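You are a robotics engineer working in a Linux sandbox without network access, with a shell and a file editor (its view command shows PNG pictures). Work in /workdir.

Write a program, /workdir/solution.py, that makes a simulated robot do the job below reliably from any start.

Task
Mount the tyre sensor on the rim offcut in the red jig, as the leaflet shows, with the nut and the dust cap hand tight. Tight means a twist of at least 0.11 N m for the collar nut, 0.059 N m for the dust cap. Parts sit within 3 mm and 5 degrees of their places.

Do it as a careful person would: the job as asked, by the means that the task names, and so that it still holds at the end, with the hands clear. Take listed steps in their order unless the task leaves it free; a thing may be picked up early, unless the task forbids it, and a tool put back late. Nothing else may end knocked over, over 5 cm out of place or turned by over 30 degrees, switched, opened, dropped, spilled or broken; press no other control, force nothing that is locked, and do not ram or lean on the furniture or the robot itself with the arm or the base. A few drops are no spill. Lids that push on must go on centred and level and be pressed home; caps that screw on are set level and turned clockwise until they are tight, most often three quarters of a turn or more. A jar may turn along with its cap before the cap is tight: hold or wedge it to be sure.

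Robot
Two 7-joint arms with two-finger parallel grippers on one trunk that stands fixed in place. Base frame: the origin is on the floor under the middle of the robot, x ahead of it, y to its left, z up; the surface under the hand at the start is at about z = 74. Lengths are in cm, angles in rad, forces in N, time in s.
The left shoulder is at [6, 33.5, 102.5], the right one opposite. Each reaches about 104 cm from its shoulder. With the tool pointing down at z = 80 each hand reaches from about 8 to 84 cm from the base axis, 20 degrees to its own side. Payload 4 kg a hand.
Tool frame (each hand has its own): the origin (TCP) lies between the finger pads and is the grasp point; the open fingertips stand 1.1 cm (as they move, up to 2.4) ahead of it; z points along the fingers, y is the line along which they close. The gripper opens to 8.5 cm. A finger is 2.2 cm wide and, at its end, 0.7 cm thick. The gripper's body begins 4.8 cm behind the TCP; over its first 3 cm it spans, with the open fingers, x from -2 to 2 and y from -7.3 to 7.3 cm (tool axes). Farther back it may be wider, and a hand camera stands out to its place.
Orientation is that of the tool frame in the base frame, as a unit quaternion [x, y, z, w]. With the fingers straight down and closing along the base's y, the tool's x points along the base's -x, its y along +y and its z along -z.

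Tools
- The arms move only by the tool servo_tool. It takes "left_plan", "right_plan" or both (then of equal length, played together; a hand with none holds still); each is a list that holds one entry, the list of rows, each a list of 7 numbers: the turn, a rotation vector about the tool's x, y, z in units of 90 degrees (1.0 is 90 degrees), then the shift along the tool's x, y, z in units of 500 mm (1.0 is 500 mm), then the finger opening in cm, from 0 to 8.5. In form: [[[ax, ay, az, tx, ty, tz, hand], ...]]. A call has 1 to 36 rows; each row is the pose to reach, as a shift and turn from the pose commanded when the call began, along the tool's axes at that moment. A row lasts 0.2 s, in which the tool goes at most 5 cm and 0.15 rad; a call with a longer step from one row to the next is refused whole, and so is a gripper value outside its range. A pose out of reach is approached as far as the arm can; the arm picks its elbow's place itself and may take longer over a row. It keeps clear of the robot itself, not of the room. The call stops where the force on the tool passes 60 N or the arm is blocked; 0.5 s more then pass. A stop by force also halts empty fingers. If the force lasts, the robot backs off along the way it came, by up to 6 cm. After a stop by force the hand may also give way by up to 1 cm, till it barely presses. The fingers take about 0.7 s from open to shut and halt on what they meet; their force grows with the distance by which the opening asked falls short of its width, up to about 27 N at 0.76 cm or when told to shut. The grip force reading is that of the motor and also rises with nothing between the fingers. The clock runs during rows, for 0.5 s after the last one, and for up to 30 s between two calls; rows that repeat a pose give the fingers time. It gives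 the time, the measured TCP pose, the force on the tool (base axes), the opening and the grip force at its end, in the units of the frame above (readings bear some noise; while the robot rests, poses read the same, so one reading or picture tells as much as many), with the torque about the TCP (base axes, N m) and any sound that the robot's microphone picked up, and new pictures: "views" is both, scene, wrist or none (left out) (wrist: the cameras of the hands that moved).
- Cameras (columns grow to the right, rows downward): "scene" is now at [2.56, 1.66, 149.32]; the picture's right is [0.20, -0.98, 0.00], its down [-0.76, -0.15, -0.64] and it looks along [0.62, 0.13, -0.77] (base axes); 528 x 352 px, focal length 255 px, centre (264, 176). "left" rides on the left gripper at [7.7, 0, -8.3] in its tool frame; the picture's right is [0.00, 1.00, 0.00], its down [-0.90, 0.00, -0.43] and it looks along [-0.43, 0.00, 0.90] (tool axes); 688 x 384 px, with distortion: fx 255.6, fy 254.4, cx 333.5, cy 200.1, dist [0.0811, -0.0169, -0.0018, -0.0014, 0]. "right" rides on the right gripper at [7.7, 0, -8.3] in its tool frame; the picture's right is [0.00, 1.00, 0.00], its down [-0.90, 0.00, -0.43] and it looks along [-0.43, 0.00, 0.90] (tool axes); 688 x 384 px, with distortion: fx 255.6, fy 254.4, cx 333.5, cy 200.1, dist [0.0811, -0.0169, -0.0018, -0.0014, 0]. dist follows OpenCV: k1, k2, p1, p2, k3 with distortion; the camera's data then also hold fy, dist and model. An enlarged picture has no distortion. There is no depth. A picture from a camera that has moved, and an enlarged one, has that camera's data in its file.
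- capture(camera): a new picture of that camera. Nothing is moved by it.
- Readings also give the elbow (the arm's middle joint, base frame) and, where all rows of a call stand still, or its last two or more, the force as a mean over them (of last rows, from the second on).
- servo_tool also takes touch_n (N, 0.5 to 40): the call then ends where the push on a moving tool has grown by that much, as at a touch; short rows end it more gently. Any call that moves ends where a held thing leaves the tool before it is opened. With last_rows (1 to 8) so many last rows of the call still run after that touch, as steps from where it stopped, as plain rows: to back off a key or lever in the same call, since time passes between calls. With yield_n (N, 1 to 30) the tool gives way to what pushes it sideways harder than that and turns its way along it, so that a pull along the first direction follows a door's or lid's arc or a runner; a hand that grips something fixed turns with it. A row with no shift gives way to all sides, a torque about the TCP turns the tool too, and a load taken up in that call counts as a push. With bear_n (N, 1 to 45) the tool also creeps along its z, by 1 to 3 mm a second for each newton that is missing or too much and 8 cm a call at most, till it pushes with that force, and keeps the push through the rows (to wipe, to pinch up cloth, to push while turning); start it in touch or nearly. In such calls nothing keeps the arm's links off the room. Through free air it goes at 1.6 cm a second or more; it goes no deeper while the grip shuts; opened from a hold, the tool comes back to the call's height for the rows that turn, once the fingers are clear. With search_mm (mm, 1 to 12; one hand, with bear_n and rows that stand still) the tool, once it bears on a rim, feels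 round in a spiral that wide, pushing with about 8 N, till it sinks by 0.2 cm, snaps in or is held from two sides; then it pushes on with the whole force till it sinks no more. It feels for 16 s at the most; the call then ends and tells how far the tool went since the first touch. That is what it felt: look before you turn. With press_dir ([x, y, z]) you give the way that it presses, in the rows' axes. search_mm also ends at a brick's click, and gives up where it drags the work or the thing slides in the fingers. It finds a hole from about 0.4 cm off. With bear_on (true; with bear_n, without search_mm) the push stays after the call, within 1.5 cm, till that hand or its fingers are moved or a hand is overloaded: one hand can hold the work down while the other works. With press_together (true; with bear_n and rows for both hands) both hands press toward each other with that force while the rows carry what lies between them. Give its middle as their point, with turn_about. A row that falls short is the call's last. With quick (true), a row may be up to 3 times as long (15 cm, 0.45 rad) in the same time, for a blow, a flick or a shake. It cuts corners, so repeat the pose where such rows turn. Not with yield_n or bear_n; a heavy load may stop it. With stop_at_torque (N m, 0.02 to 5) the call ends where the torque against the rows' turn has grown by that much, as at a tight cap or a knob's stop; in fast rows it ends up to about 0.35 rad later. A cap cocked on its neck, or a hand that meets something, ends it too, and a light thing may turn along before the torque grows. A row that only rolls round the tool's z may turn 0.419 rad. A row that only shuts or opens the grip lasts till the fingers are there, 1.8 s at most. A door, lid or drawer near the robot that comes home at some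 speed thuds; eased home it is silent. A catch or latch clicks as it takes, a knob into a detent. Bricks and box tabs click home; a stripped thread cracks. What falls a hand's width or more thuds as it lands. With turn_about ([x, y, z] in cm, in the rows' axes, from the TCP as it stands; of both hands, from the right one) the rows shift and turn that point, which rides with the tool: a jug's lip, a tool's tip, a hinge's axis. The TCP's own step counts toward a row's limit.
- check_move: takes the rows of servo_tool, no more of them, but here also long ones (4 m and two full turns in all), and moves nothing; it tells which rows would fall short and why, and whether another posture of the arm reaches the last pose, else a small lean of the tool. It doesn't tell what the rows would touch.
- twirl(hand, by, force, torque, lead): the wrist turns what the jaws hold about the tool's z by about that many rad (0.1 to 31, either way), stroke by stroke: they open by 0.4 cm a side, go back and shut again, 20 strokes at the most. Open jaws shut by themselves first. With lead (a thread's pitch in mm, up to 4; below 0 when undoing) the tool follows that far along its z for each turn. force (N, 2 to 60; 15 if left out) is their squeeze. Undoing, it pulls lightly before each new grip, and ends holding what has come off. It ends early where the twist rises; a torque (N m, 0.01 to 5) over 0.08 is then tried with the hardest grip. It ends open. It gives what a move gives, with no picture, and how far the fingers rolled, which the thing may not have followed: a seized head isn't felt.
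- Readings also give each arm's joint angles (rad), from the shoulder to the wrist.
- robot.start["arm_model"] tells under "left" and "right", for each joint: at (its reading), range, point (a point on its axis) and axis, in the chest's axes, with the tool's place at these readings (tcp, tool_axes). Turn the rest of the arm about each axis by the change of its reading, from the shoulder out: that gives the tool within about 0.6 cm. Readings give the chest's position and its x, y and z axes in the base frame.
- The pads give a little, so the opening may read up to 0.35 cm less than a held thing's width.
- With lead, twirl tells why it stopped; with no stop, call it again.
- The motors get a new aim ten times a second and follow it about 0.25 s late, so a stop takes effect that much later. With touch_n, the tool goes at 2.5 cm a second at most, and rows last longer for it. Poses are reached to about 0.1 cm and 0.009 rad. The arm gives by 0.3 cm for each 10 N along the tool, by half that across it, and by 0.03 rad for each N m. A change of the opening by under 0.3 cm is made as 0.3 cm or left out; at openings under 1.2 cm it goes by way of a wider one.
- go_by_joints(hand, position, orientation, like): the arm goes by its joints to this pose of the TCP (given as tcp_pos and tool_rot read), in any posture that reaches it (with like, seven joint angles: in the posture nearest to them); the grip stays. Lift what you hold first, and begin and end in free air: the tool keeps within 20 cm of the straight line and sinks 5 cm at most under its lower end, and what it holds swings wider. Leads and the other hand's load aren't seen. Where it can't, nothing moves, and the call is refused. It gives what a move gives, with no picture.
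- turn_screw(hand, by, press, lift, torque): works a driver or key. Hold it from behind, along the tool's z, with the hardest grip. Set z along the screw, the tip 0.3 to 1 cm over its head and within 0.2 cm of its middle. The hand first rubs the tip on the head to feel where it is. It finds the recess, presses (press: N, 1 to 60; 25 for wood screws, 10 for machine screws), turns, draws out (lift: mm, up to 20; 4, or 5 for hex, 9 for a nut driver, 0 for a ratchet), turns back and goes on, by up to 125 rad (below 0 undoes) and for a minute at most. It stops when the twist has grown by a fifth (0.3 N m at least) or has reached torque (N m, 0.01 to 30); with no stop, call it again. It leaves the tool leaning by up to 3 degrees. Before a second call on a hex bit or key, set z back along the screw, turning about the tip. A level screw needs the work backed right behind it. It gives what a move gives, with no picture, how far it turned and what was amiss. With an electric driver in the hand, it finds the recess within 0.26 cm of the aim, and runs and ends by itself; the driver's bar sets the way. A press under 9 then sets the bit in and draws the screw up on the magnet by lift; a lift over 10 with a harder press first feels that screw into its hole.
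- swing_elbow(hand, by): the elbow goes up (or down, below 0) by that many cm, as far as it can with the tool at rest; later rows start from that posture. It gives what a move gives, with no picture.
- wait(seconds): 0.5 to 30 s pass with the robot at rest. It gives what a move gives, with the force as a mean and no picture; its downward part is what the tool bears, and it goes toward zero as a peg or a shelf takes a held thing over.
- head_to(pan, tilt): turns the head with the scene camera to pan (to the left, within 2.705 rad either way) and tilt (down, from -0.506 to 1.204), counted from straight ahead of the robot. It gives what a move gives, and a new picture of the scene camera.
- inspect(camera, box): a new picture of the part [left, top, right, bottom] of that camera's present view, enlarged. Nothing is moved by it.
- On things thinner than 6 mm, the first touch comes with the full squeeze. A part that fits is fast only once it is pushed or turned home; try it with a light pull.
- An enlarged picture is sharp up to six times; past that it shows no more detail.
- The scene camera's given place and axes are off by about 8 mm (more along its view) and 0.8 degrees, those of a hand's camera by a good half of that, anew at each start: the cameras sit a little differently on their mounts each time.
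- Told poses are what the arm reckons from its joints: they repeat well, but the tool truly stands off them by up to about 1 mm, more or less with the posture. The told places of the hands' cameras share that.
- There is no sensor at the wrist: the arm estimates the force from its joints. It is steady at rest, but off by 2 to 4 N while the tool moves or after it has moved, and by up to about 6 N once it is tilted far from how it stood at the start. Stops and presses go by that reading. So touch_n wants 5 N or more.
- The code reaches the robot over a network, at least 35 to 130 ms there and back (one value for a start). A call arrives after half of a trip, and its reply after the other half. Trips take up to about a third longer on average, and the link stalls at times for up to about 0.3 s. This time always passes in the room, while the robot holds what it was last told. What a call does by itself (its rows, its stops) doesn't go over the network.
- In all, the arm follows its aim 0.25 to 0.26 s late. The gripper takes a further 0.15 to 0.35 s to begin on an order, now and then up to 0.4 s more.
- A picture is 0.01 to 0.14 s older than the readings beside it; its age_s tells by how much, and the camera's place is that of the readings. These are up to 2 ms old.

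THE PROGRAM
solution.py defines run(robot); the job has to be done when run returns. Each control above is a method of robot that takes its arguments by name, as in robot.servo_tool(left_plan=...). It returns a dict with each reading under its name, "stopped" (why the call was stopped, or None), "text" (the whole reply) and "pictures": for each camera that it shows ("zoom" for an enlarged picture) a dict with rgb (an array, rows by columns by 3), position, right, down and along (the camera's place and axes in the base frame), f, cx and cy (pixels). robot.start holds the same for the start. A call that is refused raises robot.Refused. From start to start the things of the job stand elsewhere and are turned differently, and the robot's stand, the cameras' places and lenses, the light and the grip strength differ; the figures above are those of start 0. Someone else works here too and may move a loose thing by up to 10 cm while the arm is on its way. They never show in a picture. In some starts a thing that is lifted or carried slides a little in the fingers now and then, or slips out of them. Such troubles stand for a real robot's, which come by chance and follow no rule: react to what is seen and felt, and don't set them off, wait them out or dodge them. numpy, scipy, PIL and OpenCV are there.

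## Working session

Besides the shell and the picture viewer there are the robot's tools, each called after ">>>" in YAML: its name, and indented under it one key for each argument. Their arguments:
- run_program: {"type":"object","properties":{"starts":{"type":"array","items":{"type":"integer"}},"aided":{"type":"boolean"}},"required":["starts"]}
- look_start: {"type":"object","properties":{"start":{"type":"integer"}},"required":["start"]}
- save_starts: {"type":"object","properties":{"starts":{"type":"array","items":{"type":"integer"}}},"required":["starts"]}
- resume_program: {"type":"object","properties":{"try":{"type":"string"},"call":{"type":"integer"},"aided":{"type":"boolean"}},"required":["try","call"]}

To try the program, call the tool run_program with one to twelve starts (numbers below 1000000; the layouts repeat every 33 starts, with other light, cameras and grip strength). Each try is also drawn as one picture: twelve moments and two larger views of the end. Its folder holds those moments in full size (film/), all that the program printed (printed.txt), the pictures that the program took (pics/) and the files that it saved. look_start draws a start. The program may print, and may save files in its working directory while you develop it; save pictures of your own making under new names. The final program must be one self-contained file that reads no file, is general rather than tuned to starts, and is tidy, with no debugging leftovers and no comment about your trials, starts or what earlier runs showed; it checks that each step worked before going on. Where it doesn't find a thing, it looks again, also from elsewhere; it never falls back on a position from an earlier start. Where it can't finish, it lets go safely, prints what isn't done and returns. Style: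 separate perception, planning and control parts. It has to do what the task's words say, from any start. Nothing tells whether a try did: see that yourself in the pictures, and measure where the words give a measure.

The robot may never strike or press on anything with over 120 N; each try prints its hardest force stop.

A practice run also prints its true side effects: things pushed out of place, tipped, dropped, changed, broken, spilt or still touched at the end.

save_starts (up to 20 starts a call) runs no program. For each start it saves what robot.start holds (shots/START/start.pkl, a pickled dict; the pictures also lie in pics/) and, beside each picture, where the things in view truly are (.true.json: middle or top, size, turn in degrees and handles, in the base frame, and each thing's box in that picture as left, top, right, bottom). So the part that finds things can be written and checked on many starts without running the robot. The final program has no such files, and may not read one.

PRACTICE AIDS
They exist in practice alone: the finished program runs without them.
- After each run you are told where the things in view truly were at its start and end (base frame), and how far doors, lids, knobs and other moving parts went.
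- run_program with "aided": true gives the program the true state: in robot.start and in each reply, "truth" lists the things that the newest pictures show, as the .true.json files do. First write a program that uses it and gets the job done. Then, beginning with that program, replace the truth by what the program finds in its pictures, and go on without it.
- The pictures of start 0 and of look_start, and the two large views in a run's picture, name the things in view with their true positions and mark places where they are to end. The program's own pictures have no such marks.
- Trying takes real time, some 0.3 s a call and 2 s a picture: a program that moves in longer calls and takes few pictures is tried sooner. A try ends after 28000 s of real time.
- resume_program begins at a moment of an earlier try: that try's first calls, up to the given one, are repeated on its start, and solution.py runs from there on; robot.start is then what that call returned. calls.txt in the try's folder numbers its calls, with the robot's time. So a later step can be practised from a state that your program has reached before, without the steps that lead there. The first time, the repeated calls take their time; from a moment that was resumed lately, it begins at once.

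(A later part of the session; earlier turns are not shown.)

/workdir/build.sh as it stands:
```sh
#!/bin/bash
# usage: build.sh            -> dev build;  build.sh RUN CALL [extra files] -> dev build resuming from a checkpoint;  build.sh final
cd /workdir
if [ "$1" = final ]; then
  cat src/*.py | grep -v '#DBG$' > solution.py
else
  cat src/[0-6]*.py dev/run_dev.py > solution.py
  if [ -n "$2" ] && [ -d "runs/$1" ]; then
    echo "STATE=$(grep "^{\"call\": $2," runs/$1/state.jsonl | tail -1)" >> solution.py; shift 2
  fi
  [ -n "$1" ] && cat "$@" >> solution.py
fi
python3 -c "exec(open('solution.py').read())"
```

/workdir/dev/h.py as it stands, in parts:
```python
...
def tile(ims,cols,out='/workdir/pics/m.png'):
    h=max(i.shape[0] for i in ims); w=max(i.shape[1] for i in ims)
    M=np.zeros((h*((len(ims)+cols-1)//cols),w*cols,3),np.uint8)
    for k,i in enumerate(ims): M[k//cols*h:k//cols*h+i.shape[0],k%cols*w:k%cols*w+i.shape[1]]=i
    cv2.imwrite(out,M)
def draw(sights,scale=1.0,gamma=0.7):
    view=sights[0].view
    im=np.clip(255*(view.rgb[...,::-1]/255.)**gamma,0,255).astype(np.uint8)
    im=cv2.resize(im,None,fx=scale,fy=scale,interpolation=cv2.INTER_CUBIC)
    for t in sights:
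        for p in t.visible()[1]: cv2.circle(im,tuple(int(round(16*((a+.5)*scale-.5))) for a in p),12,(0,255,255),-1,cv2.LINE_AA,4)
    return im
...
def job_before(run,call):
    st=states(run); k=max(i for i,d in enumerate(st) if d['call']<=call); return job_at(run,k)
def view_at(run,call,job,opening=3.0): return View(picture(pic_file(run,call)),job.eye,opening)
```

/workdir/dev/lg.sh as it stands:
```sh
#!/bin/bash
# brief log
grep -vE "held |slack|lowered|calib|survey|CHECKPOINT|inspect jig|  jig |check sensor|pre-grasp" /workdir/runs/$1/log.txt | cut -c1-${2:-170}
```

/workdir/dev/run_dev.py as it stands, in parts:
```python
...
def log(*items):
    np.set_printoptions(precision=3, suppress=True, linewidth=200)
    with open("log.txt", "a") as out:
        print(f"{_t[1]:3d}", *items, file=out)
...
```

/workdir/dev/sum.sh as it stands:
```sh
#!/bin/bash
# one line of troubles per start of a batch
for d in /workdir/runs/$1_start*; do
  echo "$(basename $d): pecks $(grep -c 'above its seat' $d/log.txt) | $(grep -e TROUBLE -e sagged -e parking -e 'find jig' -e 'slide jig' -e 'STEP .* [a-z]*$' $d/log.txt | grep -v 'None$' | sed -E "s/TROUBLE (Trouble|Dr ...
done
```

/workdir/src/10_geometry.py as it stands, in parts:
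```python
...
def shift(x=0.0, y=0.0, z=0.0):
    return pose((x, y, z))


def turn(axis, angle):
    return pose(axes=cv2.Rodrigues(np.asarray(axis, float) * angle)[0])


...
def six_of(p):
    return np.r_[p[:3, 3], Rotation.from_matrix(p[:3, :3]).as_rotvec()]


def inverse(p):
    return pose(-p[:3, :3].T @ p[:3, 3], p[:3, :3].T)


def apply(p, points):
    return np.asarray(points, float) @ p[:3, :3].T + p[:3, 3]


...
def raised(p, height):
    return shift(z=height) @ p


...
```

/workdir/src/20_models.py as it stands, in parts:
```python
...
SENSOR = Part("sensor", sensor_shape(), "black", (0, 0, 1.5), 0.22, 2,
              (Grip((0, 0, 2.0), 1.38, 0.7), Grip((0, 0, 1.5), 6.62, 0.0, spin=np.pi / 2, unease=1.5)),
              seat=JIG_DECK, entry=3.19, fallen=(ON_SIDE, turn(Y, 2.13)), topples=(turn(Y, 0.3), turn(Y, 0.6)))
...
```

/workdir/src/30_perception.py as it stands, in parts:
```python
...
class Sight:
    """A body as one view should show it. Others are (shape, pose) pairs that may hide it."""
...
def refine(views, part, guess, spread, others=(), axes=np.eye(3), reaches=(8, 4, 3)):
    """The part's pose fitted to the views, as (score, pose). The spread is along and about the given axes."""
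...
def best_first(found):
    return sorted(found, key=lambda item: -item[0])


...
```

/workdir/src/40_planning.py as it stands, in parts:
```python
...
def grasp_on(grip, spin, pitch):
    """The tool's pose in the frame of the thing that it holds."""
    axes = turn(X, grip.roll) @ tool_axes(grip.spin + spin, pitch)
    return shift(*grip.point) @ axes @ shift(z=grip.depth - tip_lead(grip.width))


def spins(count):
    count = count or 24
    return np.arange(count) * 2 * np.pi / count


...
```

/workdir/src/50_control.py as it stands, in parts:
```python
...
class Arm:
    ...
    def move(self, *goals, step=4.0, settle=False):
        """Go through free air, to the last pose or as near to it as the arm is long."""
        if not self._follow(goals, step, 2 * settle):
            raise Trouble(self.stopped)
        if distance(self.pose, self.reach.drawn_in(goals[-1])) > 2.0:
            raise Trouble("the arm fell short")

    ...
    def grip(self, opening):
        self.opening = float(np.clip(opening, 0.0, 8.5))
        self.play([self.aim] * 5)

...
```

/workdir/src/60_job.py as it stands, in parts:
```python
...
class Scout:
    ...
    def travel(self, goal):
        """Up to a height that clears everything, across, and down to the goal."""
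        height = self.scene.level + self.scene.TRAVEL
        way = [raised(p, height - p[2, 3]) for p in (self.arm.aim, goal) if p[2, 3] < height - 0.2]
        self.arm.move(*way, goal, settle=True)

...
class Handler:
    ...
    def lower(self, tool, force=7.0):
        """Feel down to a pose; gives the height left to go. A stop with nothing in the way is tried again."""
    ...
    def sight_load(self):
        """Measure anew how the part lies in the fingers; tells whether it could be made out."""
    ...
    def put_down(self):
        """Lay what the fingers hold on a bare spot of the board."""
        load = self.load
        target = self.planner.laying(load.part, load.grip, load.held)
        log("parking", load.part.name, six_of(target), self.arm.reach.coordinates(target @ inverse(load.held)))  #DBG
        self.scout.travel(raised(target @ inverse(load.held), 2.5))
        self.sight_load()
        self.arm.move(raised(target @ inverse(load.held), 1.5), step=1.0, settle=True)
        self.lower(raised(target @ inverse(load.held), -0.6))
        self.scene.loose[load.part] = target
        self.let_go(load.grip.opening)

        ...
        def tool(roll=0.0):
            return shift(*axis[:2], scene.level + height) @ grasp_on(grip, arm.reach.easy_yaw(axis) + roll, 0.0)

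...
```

```bash
cd /workdir && dev/lg.sh 049_start85 200 | head -60; dev/sum.sh 048
```

```text
169   flat rim [(105, 0.6, array([66.074, -5.695,  0.82 ,  0.212,  0.247,  1.48 ]))]
169   leaning rim [(231, 0.8, array([66.032, -5.67 ,  1.146,  0.364,  0.336,  1.46 ])), (230, 0.8, array([66.032, -5.669,  1.145,  0.362,  0.336,  1.46 ]))]
170 slide jig [-0.608  2.938  0.     0.     0.     0.   ] Grip(point=(5.1, 0, 4.5), width=3.58, depth=0.6, spin=0.0, roll=0.0, pitch=0.0, play=1.4, shut=0.0, unease=0.0) [61.001 -1.275 81.387  0.    -
174   gripped 3.59 [-0.011 -0.019 -0.023 -0.003 -0.003 -0.003] [ 1.1 -0.3  1.7]
182   flat rim [(277, 0.83, array([66.692, -5.667,  0.242, -0.01 ,  0.02 ,  1.534]))]
183 slide jig [-0.409  2.972  0.     0.     0.     0.   ] Grip(point=(-5.1, 0, 4.5), width=3.58, depth=0.6, spin=0.0, roll=0.0, pitch=0.0, play=1.4, shut=0.0, unease=0.0) [ 58.321 -11.464  81.387   0.
187   gripped 3.59 [0.074 0.013 0.047 0.001 0.004 0.   ] [ 1.2 -3.6  0.1]
195   flat rim [(287, 0.86, array([66.68 , -5.645,  0.025,  0.07 ,  0.071,  1.533]))]
196 taking rim 1 [66.776 -5.646 75.172  0.     0.     1.534] [66.366 -5.631 77.15   0.    -0.     1.534]
200   gripped 5.58 [ 0.057 -0.075 -0.162  0.003 -0.    -0.001] [-0.5  1.7  2.4]
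201 placing rim 0.06 [56.154 -6.206 82.641 -0.    -0.003  1.479]
209   part above its seat by -0.04 [ 0.063 -0.058]
217   check rim 0.92 [-0.021 -0.062  5.391 -0.022  0.002  0.001]
217 STEP fit the rim None
221   flat collar nut [(183, 0.78, array([ 73.256, -23.296,   0.102,  -0.01 ,   0.005,   0.311]))]
221 taking collar nut 0 [ 73.259 -23.286  75.172   0.      0.      0.311] [ 72.567 -22.659  78.131  -0.336  -0.371   2.406]
225   gripped 1.4 [ 0.006 -0.007  0.035  0.002 -0.    -0.002] [-0.9 -0.6  0.7]
226 placing collar nut 0.8 [56.027 -5.569 84.484 -0.383 -0.321  2.268]
235   part above its seat by 0.05 [ 0.046 -0.046]
240   twirl None [-0.107  0.076  0.15 ]
242   twirl None [-0.043 -0.014  0.27 ]
244   twirl None [0.017 0.024 0.07 ]
246   twirl the twist at the wrist rose to the torque asked for [-0.061  0.023  0.05 ]
252   snug [1.56, 1.48, 1.4, 1.48, 1.56]
260   check collar nut 0.77 [ 0.066 -0.002  5.783 -0.003  0.001 -0.752]
260   check rim 0.89 [ 0.042 -0.     5.381 -0.012 -0.002 -0.013]
260 STEP tighten the collar nut None
264   flat dust cap [(119, 0.81, array([49.954, -3.878, -0.005,  0.002, -0.014, -0.   ]))]
265 taking dust cap 0 [49.943 -3.879 75.172  0.     0.    -0.   ] [49.75  -3.827 78.061 -0.026 -0.097  2.88 ]
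269   gripped 1.29 [ 0.056  0.009 -0.011 -0.001  0.001 -0.005] [0.7 0.3 0.2]
270 placing dust cap 0.89 [56.529 -6.173 86.308 -0.078 -0.064  2.268]
279   part above its seat by -0.01 [ 0.056 -0.06 ]
284   twirl None [0.015 0.068 0.121]
286   twirl the twist at the wrist rose to the torque asked for [0.013 0.04  0.061]
291   snug [1.29, 1.29, 1.29, 1.29]
299   check dust cap 0.84 [ 0.028 -0.016  8.048 -0.009 -0.018 -2.094]
299   check rim 0.9 [ 0.011  0.004  5.379 -0.007  0.002 -0.012]
299 STEP tighten the dust cap None
299 STEP put the jig back None
048_start100: pecks 5 |  33 sagged 0.51 ; 33 ('the sensor lies awry in the fingers') 0.87 ; 33 parking sensor ; 35 sagged 0.52 ;
048_start101: pecks 5 | 
048_start102: pecks 5 |  34 sagged 0.76 ; 87 ('slip') 4.1 ; 99 ('slip') 3.88 ;
048_start80: pecks 5 |  56 ('the fingers did not close on the grommet') 1.37 ;
048_start81: pecks 5 | 111 ('slip') 0.0 ;154 parking collar nut ;
048_start82: pecks 5 | 
048_start83: pecks 8 |  56 ('the fingers did not close on the grommet') 1.36 ;
048_start84: pecks 5 |  85 ('slip') 0.84 ;
048_start85: pecks 2 |  33 sagged 0.27 ; 33 ('the sensor lies awry in the fingers') 0.9 ; 33 parking sensor ; 35 sagged 0.38 ;113 ('slip') 3.31 ;125 parking rim ;146 ('slip') 0.86 ;163 ('there is no way to take the rim') 1.87 ;170 ('there is no way to take the rim') 2.89 ;177 ('there is no way to take the rim') 3.86 ;184 ('there is no way to take the rim') 4.88 ;191 ('there is no way to take the rim') 5.89 ;198 ('there is no way to take th
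048_start86: pecks 11 |  56 ('the fingers did not close on the grommet') 1.32 ;
048_start87: pecks 5 | 
048_start99: pecks 5 |  57 ('the fingers did not close on the grommet') 1.37 ;119 ('the collar nut moved') 2.81 ;
```

```bash
cd /workdir && for s in 80 83 86 99; do grep -E "grommet|gripped|pre-grasp|lowered|slack" runs/048_start$s/log.txt | awk '$1>=46 && $1<=75' | cut -c1-170; echo; done
```

```text
 52   flat grommet [(193, 0.88, array([68.034, -6.914,  0.814,  0.   , -0.002,  0.   ]))]
 52 taking grommet 0 [68.033 -6.914 76.116  0.     0.     0.   ] [67.597 -6.478 78.229 -0.212 -0.212  2.356]
 53       slack 8 [-0.088 -0.092  0.035 -0.003  0.003  0.001] [-1.2 -0.1 -2. ] 
 54   pre-grasp 0.88 [ 0.029  0.005 -0.001  0.     0.     0.   ]
 55   lowered -0.07 [-1.3 -0.2 -0.7]
 56   gripped 1.37 [ 0.012  0.038  0.012 -0.003  0.003  0.001] [-2.5 -1.7  0.4]
 56 TROUBLE Trouble('the fingers did not close on the grommet') 1.37 [67.61 -6.51 78.22]
 62   flat grommet [(194, 0.88, array([68.011, -6.836,  0.809, -0.002, -0.008, -0.   ]))]
 62 taking grommet 0 [68.008 -6.836 76.111  0.     0.    -0.   ] [67.413 -6.676 78.224 -0.078 -0.29   2.88 ]
 64   pre-grasp 0.85 [ 0.02  -0.034  0.001  0.     0.    -0.   ]
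 65   lowered 0.0 [-1.5 -1.8  0.1]
 66   gripped 1.85 [ 0.027 -0.016 -0.007  0.003  0.001  0.002] [-1.5 -1.7  0. ]
 67 placing grommet 0.93 [70.052 11.313 82.43  -0.29  -0.083  1.839]
 75       slack 18 [ 0.217 -0.037 -0.36   0.004  0.006  0.001] [-2.3 -0.5  5.5] 
 75   lowered 0.41 [-2.3 -0.5  5.5]

 52   flat grommet [(184, 0.86, array([67.978, -7.055,  0.809, -0.018, -0.009,  0.   ]))]
 52 taking grommet 0 [67.975 -7.049 75.996  0.     0.     0.   ] [67.539 -6.613 78.109 -0.212 -0.212  2.356]
 54   pre-grasp 0.85 [ 0.03   0.013 -0.     0.     0.     0.   ]
 55   lowered 0.0 [-1.4  1.5 -0.9]
 56   gripped 1.36 [ 0.004 -0.05  -0.032  0.002 -0.001  0.002] [-0.3  2.5 -0.3]
 56 TROUBLE Trouble('the fingers did not close on the grommet') 1.36 [67.6  -6.56 78.14]
 62   flat grommet [(180, 0.85, array([67.992, -7.081,  0.793, -0.013, -0.008,  0.   ]))]
 62 taking grommet 0 [67.989 -7.076 75.98   0.     0.     0.   ] [67.394 -6.917 78.093 -0.078 -0.29   2.88 ]
 64   pre-grasp 0.84 [ 0.009  0.011  0.001  0.     0.    -0.   ]
 65   lowered -0.01 [-1.8  0.3  0.6]
 66   gripped 1.81 [ 0.012  0.002 -0.013 -0.001  0.004 -0.   ] [-1.8  0.1  1. ]
 67 placing grommet 1.0 [59.987 12.522 82.316 -0.304  0.013  1.529]
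 75       slack 18 [ 0.164 -0.09  -0.433  0.006 -0.002 -0.002] [-2.  -1.3  1.3] stopped in row 18 (left hand): the force on the tool changed by as muc

 52   flat grommet [(178, 0.84, array([68.016, -6.947,  0.762,  0.007,  0.017, -0.   ]))]
 52 taking grommet 0 [68.022 -6.949 75.958  0.     0.     0.   ] [67.586 -6.513 78.071 -0.212 -0.212  2.356]
 54   pre-grasp 0.86 [ 0.006  0.047 -0.002  0.     0.     0.   ]
 55   lowered -0.03 [-0.5 -1.3  0.2]
 56   gripped 1.32 [ 0.011  0.067 -0.008 -0.004  0.003  0.006] [-1.2 -1.7  0.4]
 56 TROUBLE Trouble('the fingers did not close on the grommet') 1.32 [67.55 -6.52 78.08]
 62   flat grommet [(178, 0.84, array([68.017, -6.925,  0.669,  0.017,  0.023, -0.   ]))]
 62 taking grommet 0 [68.026 -6.931 75.866  0.     0.     0.   ] [67.43  -6.772 77.979 -0.078 -0.29   2.88 ]
 64   pre-grasp 0.84 [-0.064  0.024  0.006  0.     0.    -0.   ]
 65   lowered -0.07 [ 0.1  0.2 -0.9]
 66   gripped 1.8 [ 0.049 -0.029 -0.032 -0.005  0.     0.001] [-0.1 -0.1  0.2]
 67 placing grommet 0.97 [69.909 11.651 82.355 -0.3   -0.02   1.652]
 75       slack 18 [ 0.105  0.044 -0.311  0.005  0.004  0.002] [0.  1.3 6.1] 
 75   lowered 0.33 [0.  1.3 6.1]

 53   flat grommet [(184, 0.86, array([67.995, -6.987,  0.787, -0.026, -0.022,  0.   ]))]
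 53 taking grommet 0 [67.987 -6.978 75.889  0.     0.     0.   ] [67.551 -6.542 78.002 -0.212 -0.212  2.357]
 55   pre-grasp 0.87 [ 0.019  0.036 -0.001  0.     0.     0.   ]
 56   lowered -0.02 [-0.4  0.7  2. ]
 57   gripped 1.37 [-0.052  0.024 -0.036 -0.    -0.     0.002] [-2.  -1.1  2.3]
 57 TROUBLE Trouble('the fingers did not close on the grommet') 1.37 [67.51 -6.48 78.02]
 63   flat grommet [(191, 0.87, array([68.006, -6.951,  0.852, -0.005, -0.007,  0.   ]))]
 63 taking grommet 0 [68.003 -6.949 75.954  0.     0.     0.   ] [67.408 -6.79  78.067 -0.078 -0.29   2.88 ]
 65   pre-grasp 0.84 [ 0.017  0.004 -0.004  0.     0.     0.   ]
 66   lowered -0.01 [-0.3  0.2  3.1]
 67   gripped 1.8 [ 0.051 -0.02   0.008 -0.     0.002 -0.002] [-0.2  0.2  3.2]
 68 placing grommet 0.97 [72.174 15.548 82.222 -0.301 -0.027  1.664]
```

```bash
cd /workdir && python3 - <<'E'
import glob,re
rows=[]
for f in sorted(glob.glob('runs/04[0-9]_start*/log.txt'))+sorted(glob.glob('runs/03[0-9]_start*/log.txt')):
    L=open(f).read().splitlines()
    for i,l in enumerate(L):
        if 'taking grommet 0' in l:
            n=[float(x) for x in re.findall(r'-?\d+\.\d*',l)]
            for m in L[i+1:i+8]:
                if 'gripped' in m:
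                    w=float(m.split()[2]); rows.append((round(n[0]),round(n[1]),round(n[2],2),round(n[-1],2),w,f.split('/')[1])); break
from collections import defaultdict
d=defaultdict(list)
for r in rows: d[(r[0],r[1],r[3])].append(r[4])
for k in sorted(d): print(k,d[k])
E
```

```text
(61, 13, 1.57) [1.88]
(68, -17, 2.36) [1.88, 1.87, 1.89, 1.8, 1.87, 1.88]
(68, -12, 1.83) [1.84]
(68, -12, 2.36) [1.89, 1.89, 1.37, 1.85, 1.88]
(68, -7, 1.83) [1.89]
(68, -7, 2.36) [1.89, 1.28, 1.88, 1.84, 1.87, 1.35, 1.85, 1.8, 1.36, 1.88, 1.89, 1.36, 1.85, 1.89, 1.88, 1.76, 1.88, 1.37, 1.8, 1.89, 1.89, 1.88, 1.89, 1.87, 1.89, 1.37, 1.88, 1.36, 1.32, 1.37, 1.33, 1.89]
(68, -7, 2.88) [1.83, 1.79, 1.8, 1.8, 1.87, 1.85, 1.81, 1.8, 1.8, 1.83]
(73, -17, 2.36) [1.89, 1.87, 1.88, 1.85]
(73, -7, 2.62) [1.89, 1.86]
(73, -2, 2.09) [1.85, 1.79, 1.79]
(73, -2, 2.1) [1.8]
(73, -2, 2.36) [1.87, 1.84, 1.88, 1.89, 1.86, 1.87, 1.87, 1.87]
```

```bash
cd /workdir && cat > dev/q15.py <<'E'
exec(open('/workdir/dev/h.py').read())
ims=[]
for run,calls in (('048_start85',(33,35)),('048_start100',(33,35))):
    job=job_before(run,33); grip=SENSOR.grips[0]; 
    for c in calls:
        v=view_at(run,c,job,0.88)
        best=[]
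        for spin in (0,np.pi):
            expected=inverse(grasp_on(grip,spin,0.0))
            pivot,found=shift(*apply(expected,grip.point)),[]
            t=time.time()
            for sag,roll,angle in itertools.product(np.arange(1,9)*0.4,(-0.1,0,0.1),np.arange(-2,3)*0.15):
                held=pivot@turn(X,roll)@turn(Y,angle)@shift(z=sag)@inverse(pivot)@expected
                found.append(refine([v],SENSOR,v.tool@held,(0.2,0.1,0.2,0.05,0.05,0.05),(),v.tool[:3,:3],(10,5,3)))
            s,pl=best_first(found)[0]; h=inverse(v.tool)@pl
            print(run,c,round(s,2),apply(h,grip.point)-apply(expected,grip.point),six_of(h@inverse(expected))[3:],round(time.time()-t,1))
            break
        ims.append(draw([Sight(v,SENSOR.shape,pl,(v.hand,))],0.8))
os.remove('/workdir/pics/m.png'); tile(ims,2)
E
OMP_NUM_THREADS=1 timeout 570 python3 -u dev/q15.py
```

```text
048_start85 33 0.5 [ 0.35 -0.07  3.  ] [ 0.01  0.04 -0.01] 1.3
048_start85 35 0.48 [ 0.29 -0.04  3.  ] [0.01 0.03 0.08] 1.3
048_start100 33 0.57 [-0.09 -0.1   3.44] [ 0.01 -0.03  0.09] 1.3
048_start100 35 0.62 [-0.06 -0.02  3.56] [0.   0.03 0.1 ] 1.5
```

View /workdir/pics/m.png

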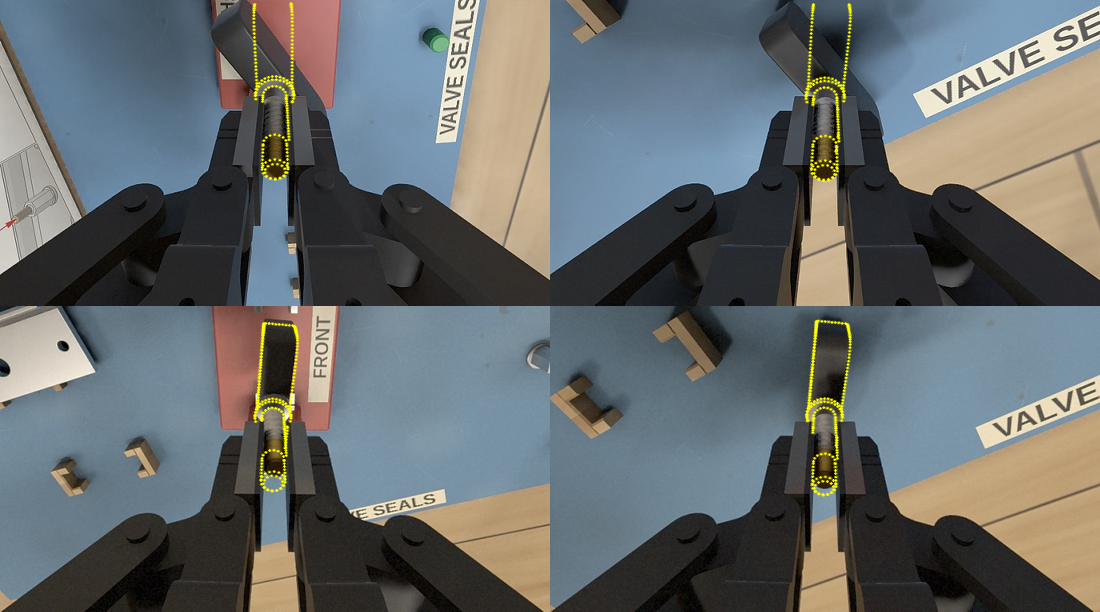

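```bash
cd /workdir && python3 - <<'E'
p='src/60_job.py'; s=open(p).read()
old=s[s.index("        self.scout.travel(raised(target @ inverse(load.held), 2.5))"):s.index("        self.lower(raised(target @ inverse(load.held), -0.6))")]
new='''        self.scout.travel(raised(target @ inverse(load.held), 4.5))
        if self.sight_load():
            self.arm.move(*(raised(target @ inverse(load.held), height) for height in (3.0, 1.5)), step=1.0, settle=True)
'''
s=s.replace(old,new)
open(p,'w').write(s)
p='src/40_planning.py'; s=open(p).read()
s=s.replace("count = count or 24","count = count or 22")
open(p,'w').write(s)
E
grep -n "def put_down" -A14 src/60_job.py; ./build.sh
```

```text
341:    def put_down(self):
342-        """Lay what the fingers hold on a bare spot of the board."""
343-        load = self.load
344-        target = self.planner.laying(load.part, load.grip, load.held)
345-        log("parking", load.part.name, six_of(target), self.arm.reach.coordinates(target @ inverse(load.held)))  #DBG
346-        self.scout.travel(raised(target @ inverse(load.held), 4.5))
347-        if self.sight_load():
348-            self.arm.move(*(raised(target @ inverse(load.held), height) for height in (3.0, 1.5)), step=1.0, settle=True)
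349-        self.lower(raised(target @ inverse(load.held), -0.6))
350-        self.scene.loose[load.part] = target
351-        self.let_go(load.grip.opening)
352-
353-    def tighten(self, part):
354-        arm, scene, thread, grip = self.arm, self.scene, THREADS[part], part.grips[0]
355-        axis = scene.seat(part)[:3, 3]
```

>>> run_program:
  starts: [103,104,105,106,107,108,109,110,111,112,113,114]

```text
start 103: the program ran to its end; ended at 623 s after 206 calls; force stops 0; side effects: none; picture: runs/050_start103/film.png
truly, at the start (base frame, cm): valve jig middle [67.1, 15.0, 78.3], turned -99.0 degrees; upright tyre sensor middle [60.0, 29.0, 78.7], turned -90.0 degrees; sealing grommet middle [68.0, -7.0, 76.3], turned -90.0 degrees; wheel rim offcut middle [70.9, 31.0, 76.9], turned -90.0 degrees; collar nut middle [72.0, -14.2, 76.0], turned 94.0 degrees; dust cap middle [49.9, 0.9, 75.9], turned -79.0 degrees; blue parts board middle [63.0, 9.0, 75.1], turned -90.0 degrees
truly, at the end (base frame, cm): valve jig middle [67.1, 15.0, 78.3], turned -99.0 degrees; upright tyre sensor middle [67.1, 15.0, 80.5], turned -100.0 degrees; wheel rim offcut middle [67.5, 14.9, 81.4], turned -100.0 degrees; collar nut middle [67.1, 15.0, 81.8], turned 65.0 degrees; dust cap middle [67.1, 15.0, 83.9], turned -63.0 degrees; blue parts board middle [63.0, 9.0, 75.1], turned -90.0 degrees; valve mount leaflet middle [89.8, 9.0, 87.3], turned -90.0 degrees

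start 104: the program ran to its end; ended at 579 s after 183 calls; force stops 0; side effects: none; picture: runs/050_start104/film.png
truly, at the start (base frame, cm): valve jig middle [69.2, 10.4, 78.3], turned -56.0 degrees; upright tyre sensor middle [65.0, 34.0, 78.7], turned -90.0 degrees; sealing grommet middle [73.0, -2.0, 76.3], turned -90.0 degrees; wheel rim offcut middle [75.9, 36.0, 76.9], turned -90.0 degrees; collar nut middle [68.0, -9.0, 76.4], turned -90.0 degrees; dust cap middle [52.7, -0.6, 75.9], turned -17.0 degrees; blue parts board middle [68.0, 14.0, 75.1], turned -90.0 degrees
truly, at the end (base frame, cm): valve jig middle [69.2, 10.4, 78.3], turned -56.0 degrees; upright tyre sensor middle [69.2, 10.4, 80.5], turned -56.0 degrees; sealing grommet middle [69.2, 10.4, 80.5], turned -111.0 degrees; wheel rim offcut middle [69.6, 10.6, 81.4], turned -56.0 degrees; collar nut middle [69.2, 10.4, 81.8], turned -90.0 degrees; dust cap middle [69.2, 10.4, 83.9], turned 13.0 degrees; blue parts board middle [68.0, 14.0, 75.1], turned -90.0 degrees; valve mount leaflet middle [95.1, 15.3, 87.3], turned -91.0 degrees

start 105: the program ran to its end; ended at 594 s after 208 calls; force stops 0; side effects: none; picture: runs/050_start105/film.png
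truly, at the start (base frame, cm): valve jig middle [60.5, 11.6, 78.3], turned 61.0 degrees; upright tyre sensor middle [60.0, 29.0, 78.7], turned -90.0 degrees; sealing grommet middle [68.0, -7.0, 76.3], turned -90.0 degrees; wheel rim offcut middle [70.9, 31.0, 76.9], turned -90.0 degrees; collar nut middle [59.5, -4.1, 76.0], turned 151.0 degrees; dust cap middle [48.0, -7.4, 75.9], turned 63.0 degrees; blue parts board middle [63.0, 9.0, 75.1], turned -90.0 degrees
truly, at the end (base frame, cm): valve jig middle [60.5, 11.7, 78.3], turned 60.0 degrees; upright tyre sensor middle [60.5, 11.7, 80.5], turned -120.0 degrees; wheel rim offcut middle [60.2, 11.9, 81.4], turned 60.0 degrees; collar nut middle [60.5, 11.7, 81.8], turned 147.0 degrees; dust cap middle [60.5, 11.7, 83.9], turned 73.0 degrees; blue parts board middle [63.0, 9.0, 75.1], turned -90.0 degrees; valve mount leaflet middle [89.8, 9.0, 87.3], turned -90.0 degrees

start 106: the program ran to its end; ended at 597 s after 184 calls; force stops 0; side effects: none; picture: runs/050_start106/film.png
truly, at the start (base frame, cm): valve jig middle [69.6, 12.9, 78.3], turned 108.0 degrees; upright tyre sensor middle [60.0, 29.0, 78.7], turned -90.0 degrees; sealing grommet middle [68.0, -7.0, 76.3], turned -90.0 degrees; wheel rim offcut middle [70.9, 31.0, 76.9], turned -90.0 degrees; collar nut middle [63.0, -14.0, 76.4], turned -90.0 degrees; dust cap middle [58.0, 17.7, 75.9], turned 152.0 degrees; blue parts board middle [63.0, 9.0, 75.1], turned -90.0 degrees; valve mount leaflet middle [89.8, 9.0, 87.3], turned -90.0 degrees
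truly, at the end (base frame, cm): valve jig middle [69.6, 12.9, 78.3], turned 108.0 degrees; upright tyre sensor middle [69.6, 12.9, 80.5], turned -73.0 degrees; sealing grommet middle [69.6, 12.9, 80.5], turned -114.0 degrees; wheel rim offcut middle [69.2, 12.8, 81.4], turned 107.0 degrees; collar nut middle [69.6, 12.9, 81.8], turned -80.0 degrees; dust cap middle [69.6, 12.9, 83.9], turned 162.0 degrees; blue parts board middle [63.0, 9.0, 75.1], turned -90.0 degrees; valve mount leaflet middle [89.8, 9.0, 87.3], turned -90.0 degrees

start 107: the program ran to its end; ended at 600 s after 187 calls; force stops 0; side effects: none; picture: runs/050_start107/film.png
truly, at the start (base frame, cm): valve jig middle [67.4, 9.8, 78.3], turned -133.0 degrees; upright tyre sensor middle [60.0, 29.0, 78.7], turned -90.0 degrees; sealing grommet middle [68.0, -7.0, 76.3], turned -90.0 degrees; wheel rim offcut middle [70.9, 31.0, 76.9], turned -90.0 degrees; collar nut middle [68.6, -13.2, 76.0], turned 24.0 degrees; dust cap middle [53.9, 25.0, 75.9], turned -2.0 degrees; blue parts board middle [63.0, 9.0, 75.1], turned -90.0 degrees
truly, at the end (base frame, cm): valve jig middle [67.4, 9.8, 78.3], turned -133.0 degrees; upright tyre sensor middle [67.4, 9.9, 80.5], turned 46.0 degrees; sealing grommet middle [67.4, 9.9, 80.5], turned 5.0 degrees; wheel rim offcut middle [67.7, 9.6, 81.4], turned -134.0 degrees; collar nut middle [67.4, 9.9, 81.8], turned 31.0 degrees; dust cap middle [67.4, 9.9, 83.9], turned -21.0 degrees; blue parts board middle [63.0, 9.0, 75.1], turned -90.0 degrees; valve mount leaflet middle [89.8, 9.0, 87.3], turned -90.0 degrees

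start 108: the program ran to its end; ended at 558 s after 181 calls; force stops 0; side effects: none; picture: runs/050_start108/film.png
truly, at the start (base frame, cm): valve jig middle [61.5, 12.6, 78.3], turned -119.0 degrees; upright tyre sensor middle [60.0, 29.0, 78.7], turned -90.0 degrees; sealing grommet middle [68.0, -7.0, 76.3], turned -90.0 degrees; wheel rim offcut middle [70.9, 31.0, 76.9], turned -90.0 degrees; collar nut middle [63.0, -14.0, 76.4], turned -90.0 degrees; dust cap middle [54.0, 2.4, 75.9], turned -168.0 degrees; blue parts board middle [63.0, 9.0, 75.1], turned -90.0 degrees
truly, at the end (base frame, cm): valve jig middle [61.5, 12.6, 78.3], turned -119.0 degrees; upright tyre sensor middle [61.5, 12.6, 80.5], turned -119.0 degrees; sealing grommet middle [61.5, 12.6, 80.5], turned -159.0 degrees; wheel rim offcut middle [61.8, 12.3, 81.4], turned -119.0 degrees; collar nut middle [61.5, 12.6, 81.8], turned -81.0 degrees; dust cap middle [61.5, 12.6, 83.9], turned -140.0 degrees; blue parts board middle [63.0, 9.0, 75.1], turned -90.0 degrees; valve mount leaflet middle [89.8, 9.0, 87.3], turned -90.0 degrees

start 109: the program ran to its end; ended at 604 s after 194 calls; force stops 0; side effects: none; picture: runs/050_start109/film.png
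truly, at the start (base frame, cm): valve jig middle [69.9, 4.7, 78.3], turned 152.0 degrees; upright tyre sensor middle [60.0, 24.0, 78.7], turned -90.0 degrees; sealing grommet middle [68.0, -12.0, 76.3], turned -90.0 degrees; wheel rim offcut middle [70.9, 26.0, 76.9], turned -90.0 degrees; collar nut middle [59.2, -15.3, 76.0], turned -40.0 degrees; dust cap middle [47.3, -15.1, 75.9], turned -40.0 degrees; blue parts board middle [63.0, 4.0, 75.1], turned -90.0 degrees
truly, at the end (base frame, cm): valve jig middle [69.9, 4.7, 78.3], turned 152.0 degrees; upright tyre sensor middle [69.9, 4.7, 80.5], turned -29.0 degrees; sealing grommet middle [69.9, 4.7, 80.5], turned -52.0 degrees; wheel rim offcut middle [69.7, 4.3, 81.4], turned 152.0 degrees; collar nut middle [69.9, 4.7, 81.8], turned -36.0 degrees; dust cap middle [69.9, 4.7, 83.9], turned -20.0 degrees; blue parts board middle [63.0, 4.0, 75.1], turned -90.0 degrees; valve mount leaflet middle [89.8, 4.0, 87.3], turned -90.0 degrees

start 110: the program ran to its end; ended at 609 s after 186 calls; force stops 0; side effects: none; picture: runs/050_start110/film.png
truly, at the start (base frame, cm): valve jig middle [66.3, 11.1, 78.3], turned 57.0 degrees; upright tyre sensor middle [60.0, 29.0, 78.7], turned -90.0 degrees; sealing grommet middle [68.0, -7.0, 76.3], turned -90.0 degrees; wheel rim offcut middle [70.9, 31.0, 76.9], turned -90.0 degrees; collar nut middle [59.3, -12.4, 76.0], turned 61.0 degrees; dust cap middle [55.0, 22.6, 75.9], turned 16.0 degrees; blue parts board middle [63.0, 9.0, 75.1], turned -90.0 degrees
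truly, at the end (base frame, cm): valve jig middle [66.3, 11.1, 78.3], turned 57.0 degrees; upright tyre sensor middle [66.3, 11.1, 80.5], turned 56.0 degrees; sealing grommet middle [66.3, 11.1, 80.5], turned 17.0 degrees; wheel rim offcut middle [65.9, 11.3, 81.4], turned 56.0 degrees; collar nut middle [66.3, 11.1, 81.8], turned 41.0 degrees; dust cap middle [66.3, 11.1, 83.9], turned 6.0 degrees; blue parts board middle [63.0, 9.0, 75.1], turned -90.0 degrees; valve mount leaflet middle [89.8, 9.0, 87.3], turned -90.0 degrees

start 111: the program ran to its end; ended at 684 s after 236 calls; force stops 0; side effects: none; picture: runs/050_start111/film.png
truly, at the start (base frame, cm): valve jig middle [70.3, -0.7, 78.3], turned -113.0 degrees; upright tyre sensor middle [65.0, 19.0, 78.7], turned -90.0 degrees; sealing grommet middle [73.0, -17.0, 76.3], turned -90.0 degrees; wheel rim offcut middle [75.9, 21.0, 76.9], turned -90.0 degrees; collar nut middle [66.0, -23.1, 76.0], turned 83.0 degrees; dust cap middle [62.7, 9.1, 75.9], turned -77.0 degrees; blue parts board middle [68.0, -1.0, 75.1], turned -90.0 degrees
truly, at the end (base frame, cm): valve jig middle [68.5, 0.3, 78.3], turned -111.0 degrees; upright tyre sensor middle [68.5, 0.2, 80.5], turned -112.0 degrees; sealing grommet middle [68.5, 0.2, 80.5], turned -169.0 degrees; wheel rim offcut middle [68.9, 0.0, 81.4], turned -111.0 degrees; collar nut middle [68.5, 0.2, 81.8], turned -114.0 degrees; dust cap middle [68.5, 0.2, 83.9], turned -75.0 degrees; blue parts board middle [68.0, -1.0, 75.1], turned -90.0 degrees; valve mount leaflet middle [94.8, -1.0, 87.3], turned -90.0 degrees

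start 112: the program ran to its end; ended at 588 s after 189 calls; force stops 0; side effects: none; picture: runs/050_start112/film.png
truly, at the start (base frame, cm): valve jig middle [72.1, 3.9, 78.3], turned 121.0 degrees; upright tyre sensor middle [60.0, 29.0, 78.7], turned -90.0 degrees; sealing grommet middle [68.0, -7.0, 76.3], turned -90.0 degrees; wheel rim offcut middle [70.9, 31.0, 76.9], turned -90.0 degrees; collar nut middle [63.0, -14.0, 76.4], turned -90.0 degrees; dust cap middle [52.4, 17.0, 75.9], turned -63.0 degrees; blue parts board middle [63.0, 9.0, 75.1], turned -90.0 degrees; valve mount leaflet middle [89.8, 9.0, 87.3], turned -90.0 degrees
truly, at the end (base frame, cm): valve jig middle [70.4, 4.6, 78.3], turned 122.0 degrees; upright tyre sensor middle [70.4, 4.5, 80.5], turned -59.0 degrees; sealing grommet middle [70.4, 4.5, 80.5], turned -98.0 degrees; wheel rim offcut middle [70.0, 4.3, 81.4], turned 121.0 degrees; collar nut middle [70.4, 4.5, 81.8], turned -80.0 degrees; dust cap middle [70.4, 4.5, 83.9], turned -74.0 degrees; blue parts board middle [63.0, 9.0, 75.1], turned -90.0 degrees; valve mount leaflet middle [89.8, 9.0, 87.3], turned -90.0 degrees

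start 113: the program ran to its end; ended at 546 s after 179 calls; force stops 0; side effects: none; picture: runs/050_start113/film.png
truly, at the start (base frame, cm): valve jig middle [70.2, 10.6, 78.3], turned 105.0 degrees; upright tyre sensor middle [60.0, 29.0, 78.7], turned -90.0 degrees; sealing grommet middle [68.0, -7.0, 76.3], turned -90.0 degrees; wheel rim offcut middle [70.9, 31.0, 76.9], turned -90.0 degrees; collar nut middle [63.0, -14.0, 76.4], turned -90.0 degrees; dust cap middle [49.7, 2.4, 75.9], turned 179.0 degrees; blue parts board middle [63.0, 9.0, 75.1], turned -90.0 degrees
truly, at the end (base frame, cm): valve jig middle [70.2, 10.6, 78.3], turned 105.0 degrees; upright tyre sensor middle [70.2, 10.6, 80.5], turned -75.0 degrees; sealing grommet middle [70.2, 10.5, 80.5], turned -110.0 degrees; wheel rim offcut middle [75.1, 32.2, 76.7], turned -69.0 degrees; collar nut middle [63.0, -14.0, 76.4], turned -90.0 degrees; dust cap middle [49.7, 2.4, 75.9], turned 179.0 degrees; valve mount leaflet middle [90.1, 9.0, 87.3], turned -91.0 degrees; blue parts board middle [63.0, 9.0, 75.1], turned -90.0 degrees
Stopped, as there is no way to take the rim. Not done: fit the rim, tighten the collar nut, tighten the dust cap, put the jig back.

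start 114: the program ran to its end; ended at 590 s after 214 calls; force stops 0; side effects: none; picture: runs/050_start114/film.png
truly, at the start (base frame, cm): valve jig middle [60.4, 13.4, 78.3], turned -77.0 degrees; upright tyre sensor middle [60.0, 29.0, 78.7], turned -90.0 degrees; sealing grommet middle [68.0, -7.0, 76.3], turned -90.0 degrees; wheel rim offcut middle [70.9, 31.0, 76.9], turned -90.0 degrees; collar nut middle [63.0, -14.0, 76.4], turned -90.0 degrees; dust cap middle [50.1, 20.4, 75.9], turned -127.0 degrees; blue parts board middle [63.0, 9.0, 75.1], turned -90.0 degrees
truly, at the end (base frame, cm): valve jig middle [60.4, 13.4, 78.3], turned -77.0 degrees; upright tyre sensor middle [60.4, 13.4, 80.5], turned -78.0 degrees; wheel rim offcut middle [60.8, 13.5, 81.4], turned -78.0 degrees; collar nut middle [60.4, 13.4, 81.8], turned -94.0 degrees; dust cap middle [60.4, 13.4, 83.9], turned -127.0 degrees; blue parts board middle [63.0, 9.0, 75.1], turned -90.0 degrees; valve mount leaflet middle [89.8, 9.0, 87.3], turned -90.0 degrees
```

```bash
cd /workdir && dev/sum.sh 050 | cut -c1-330; dev/lg.sh 050_start113 200 | awk '$1>=70' | head -30; awk '$1>=70 && $1<=130 {printf "%s ", $1}' runs/050_start113/pics.txt; grep CHECKPOINT runs/050_start113/log.txt | head -8
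```

```text
050_start103: pecks 5 | 153 ('the dust cap moved') 2.81 ;
050_start104: pecks 5 | 
050_start105: pecks 5 | 
050_start106: pecks 5 | 
050_start107: pecks 5 | 
050_start108: pecks 5 | 
050_start109: pecks 8 | 
050_start110: pecks 5 | 
050_start111: pecks 5 |  21 slide jig ;118 ('slip') 0.0 ;141 parking collar nut ;
050_start112: pecks 5 |  21 slide jig ;
050_start113: pecks 2 |  88 ('slip') 2.84 ;101 ('slip') 0.0 ;108 ('there is no way to take the rim') 0.99 ;114 ('there is no way to take the rim') 2.0 ;120 ('there is no way to take the rim') 2.99 ;126 ('there is no way to take the rim') 4.0 ;138 parking rim ;139 ('slip') 2.52 ;151 ('the fingers did not close on the rim') 1.13 ;
050_start114: pecks 7 | 
 77   check grommet 0.73 [-0.089 -0.002  4.941  0.033 -0.002 -2.285]
 77 STEP fit the grommet None
 81   flat rim [(361, 0.94, array([70.476, 30.971,  0.837, -0.016,  0.008, -1.565]))]
 81 taking rim 0 [70.492 30.976 76.02   0.     0.    -1.565] [70.902 30.978 77.768 -0.    -0.     4.719]
 86   gripped 5.57 [-0.035 -0.003 -0.032  0.001 -0.001  0.001] [ 1.7 -0.1  1.1]
 87 placing rim 0.06 [69.823 10.418 82.299  0.002 -0.001  1.845]
 88 TROUBLE Dropped('a part slipped out of the fingers') 2.84 [70.3  29.82 89.72]
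 94   flat rim [(64, 0.56, array([72.331, 31.286,  1.247,  2.034,  2.39 , -0.002]))]
 94   leaning rim [(333, 0.85, array([72.354, 31.289,  0.868, -0.023,  0.008, -1.408])), (257, 0.8, array([72.37 , 31.291,  0.805,  0.081, -0.078, -1.409]))]
 94 taking rim 0 [72.374 31.301 76.048  0.     0.    -1.408] [72.778 31.367 77.796 -0.    -0.     4.875]
 99   gripped 5.57 [ 0.021 -0.009 -0.028  0.003 -0.003  0.003] [-1.1  0.4  0.4]
100 placing rim 0.06 [69.835 10.363 82.295  0.003 -0.002  1.843]
101 TROUBLE Dropped('a part slipped out of the fingers') 0.0 [72.81 31.33 89.12]
108   flat rim [(361, 0.85, array([72.732, 31.386,  0.914, -0.172,  0.208, -1.421]))]
108   leaning rim [(361, 0.85, array([72.732, 31.386,  0.913, -0.171,  0.207, -1.421])), (361, 0.85, array([72.732, 31.386,  0.905, -0.174,  0.206, -1.421]))]
108 TROUBLE Trouble('there is no way to take the rim') 0.99 [69.06 25.29 89.23]
114   flat rim [(367, 0.86, array([72.74 , 31.38 ,  0.993, -0.178,  0.202, -1.421]))]
114   leaning rim [(367, 0.86, array([72.74 , 31.381,  0.995, -0.176,  0.196, -1.422])), (367, 0.86, array([72.74 , 31.38 ,  0.993, -0.178,  0.202, -1.421]))]
114 TROUBLE Trouble('there is no way to take the rim') 2.0 [69.62 25.4  89.24]
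120   flat rim [(361, 0.86, array([72.746, 31.392,  1.011, -0.175,  0.199, -1.422]))]
120   leaning rim [(362, 0.86, array([72.746, 31.392,  1.004, -0.176,  0.198, -1.422])), (361, 0.86, array([72.746, 31.392,  1.015, -0.171,  0.192, -1.423]))]
120 TROUBLE Trouble('there is no way to take the rim') 2.99 [69.62 25.44 89.26]
126   flat rim [(353, 0.84, array([72.739, 31.367,  0.984, -0.203,  0.223, -1.418]))]
126   leaning rim [(367, 0.84, array([72.739, 31.368,  1.046, -0.216,  0.235, -1.416])), (358, 0.85, array([72.736, 31.367,  0.961, -0.188,  0.209, -1.419]))]
126 TROUBLE Trouble('there is no way to take the rim') 4.0 [69.6  25.44 89.26]
132   flat rim [(369, 0.86, array([72.729, 31.382,  1.026, -0.173,  0.199, -1.421]))]
132   leaning rim [(370, 0.86, array([72.73 , 31.382,  1.023, -0.169,  0.191, -1.422])), (369, 0.86, array([72.729, 31.382,  1.026, -0.173,  0.199, -1.421]))]
132 taking rim 2 [72.73  31.382 76.213 -0.169  0.191 -1.422] [73.358 32.623 77.821 -0.696  0.096  1.797]
137   gripped 5.68 [ 0.079 -0.107 -0.247  0.006 -0.002  0.005] [2.4 1.5 3.1]
138 parking rim [54.641 15.793 75.189  0.     0.    -1.047] [54.34  17.107 77.141 -0.601 -0.355  2.092]
73 74 76 77 79 81 84 92 94 97 106 108 112 114 118 120 124 126 130  21 CHECKPOINT
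 50 CHECKPOINT
 77 CHECKPOINT
 90 CHECKPOINT
103 CHECKPOINT
110 CHECKPOINT
116 CHECKPOINT
122 CHECKPOINT
```

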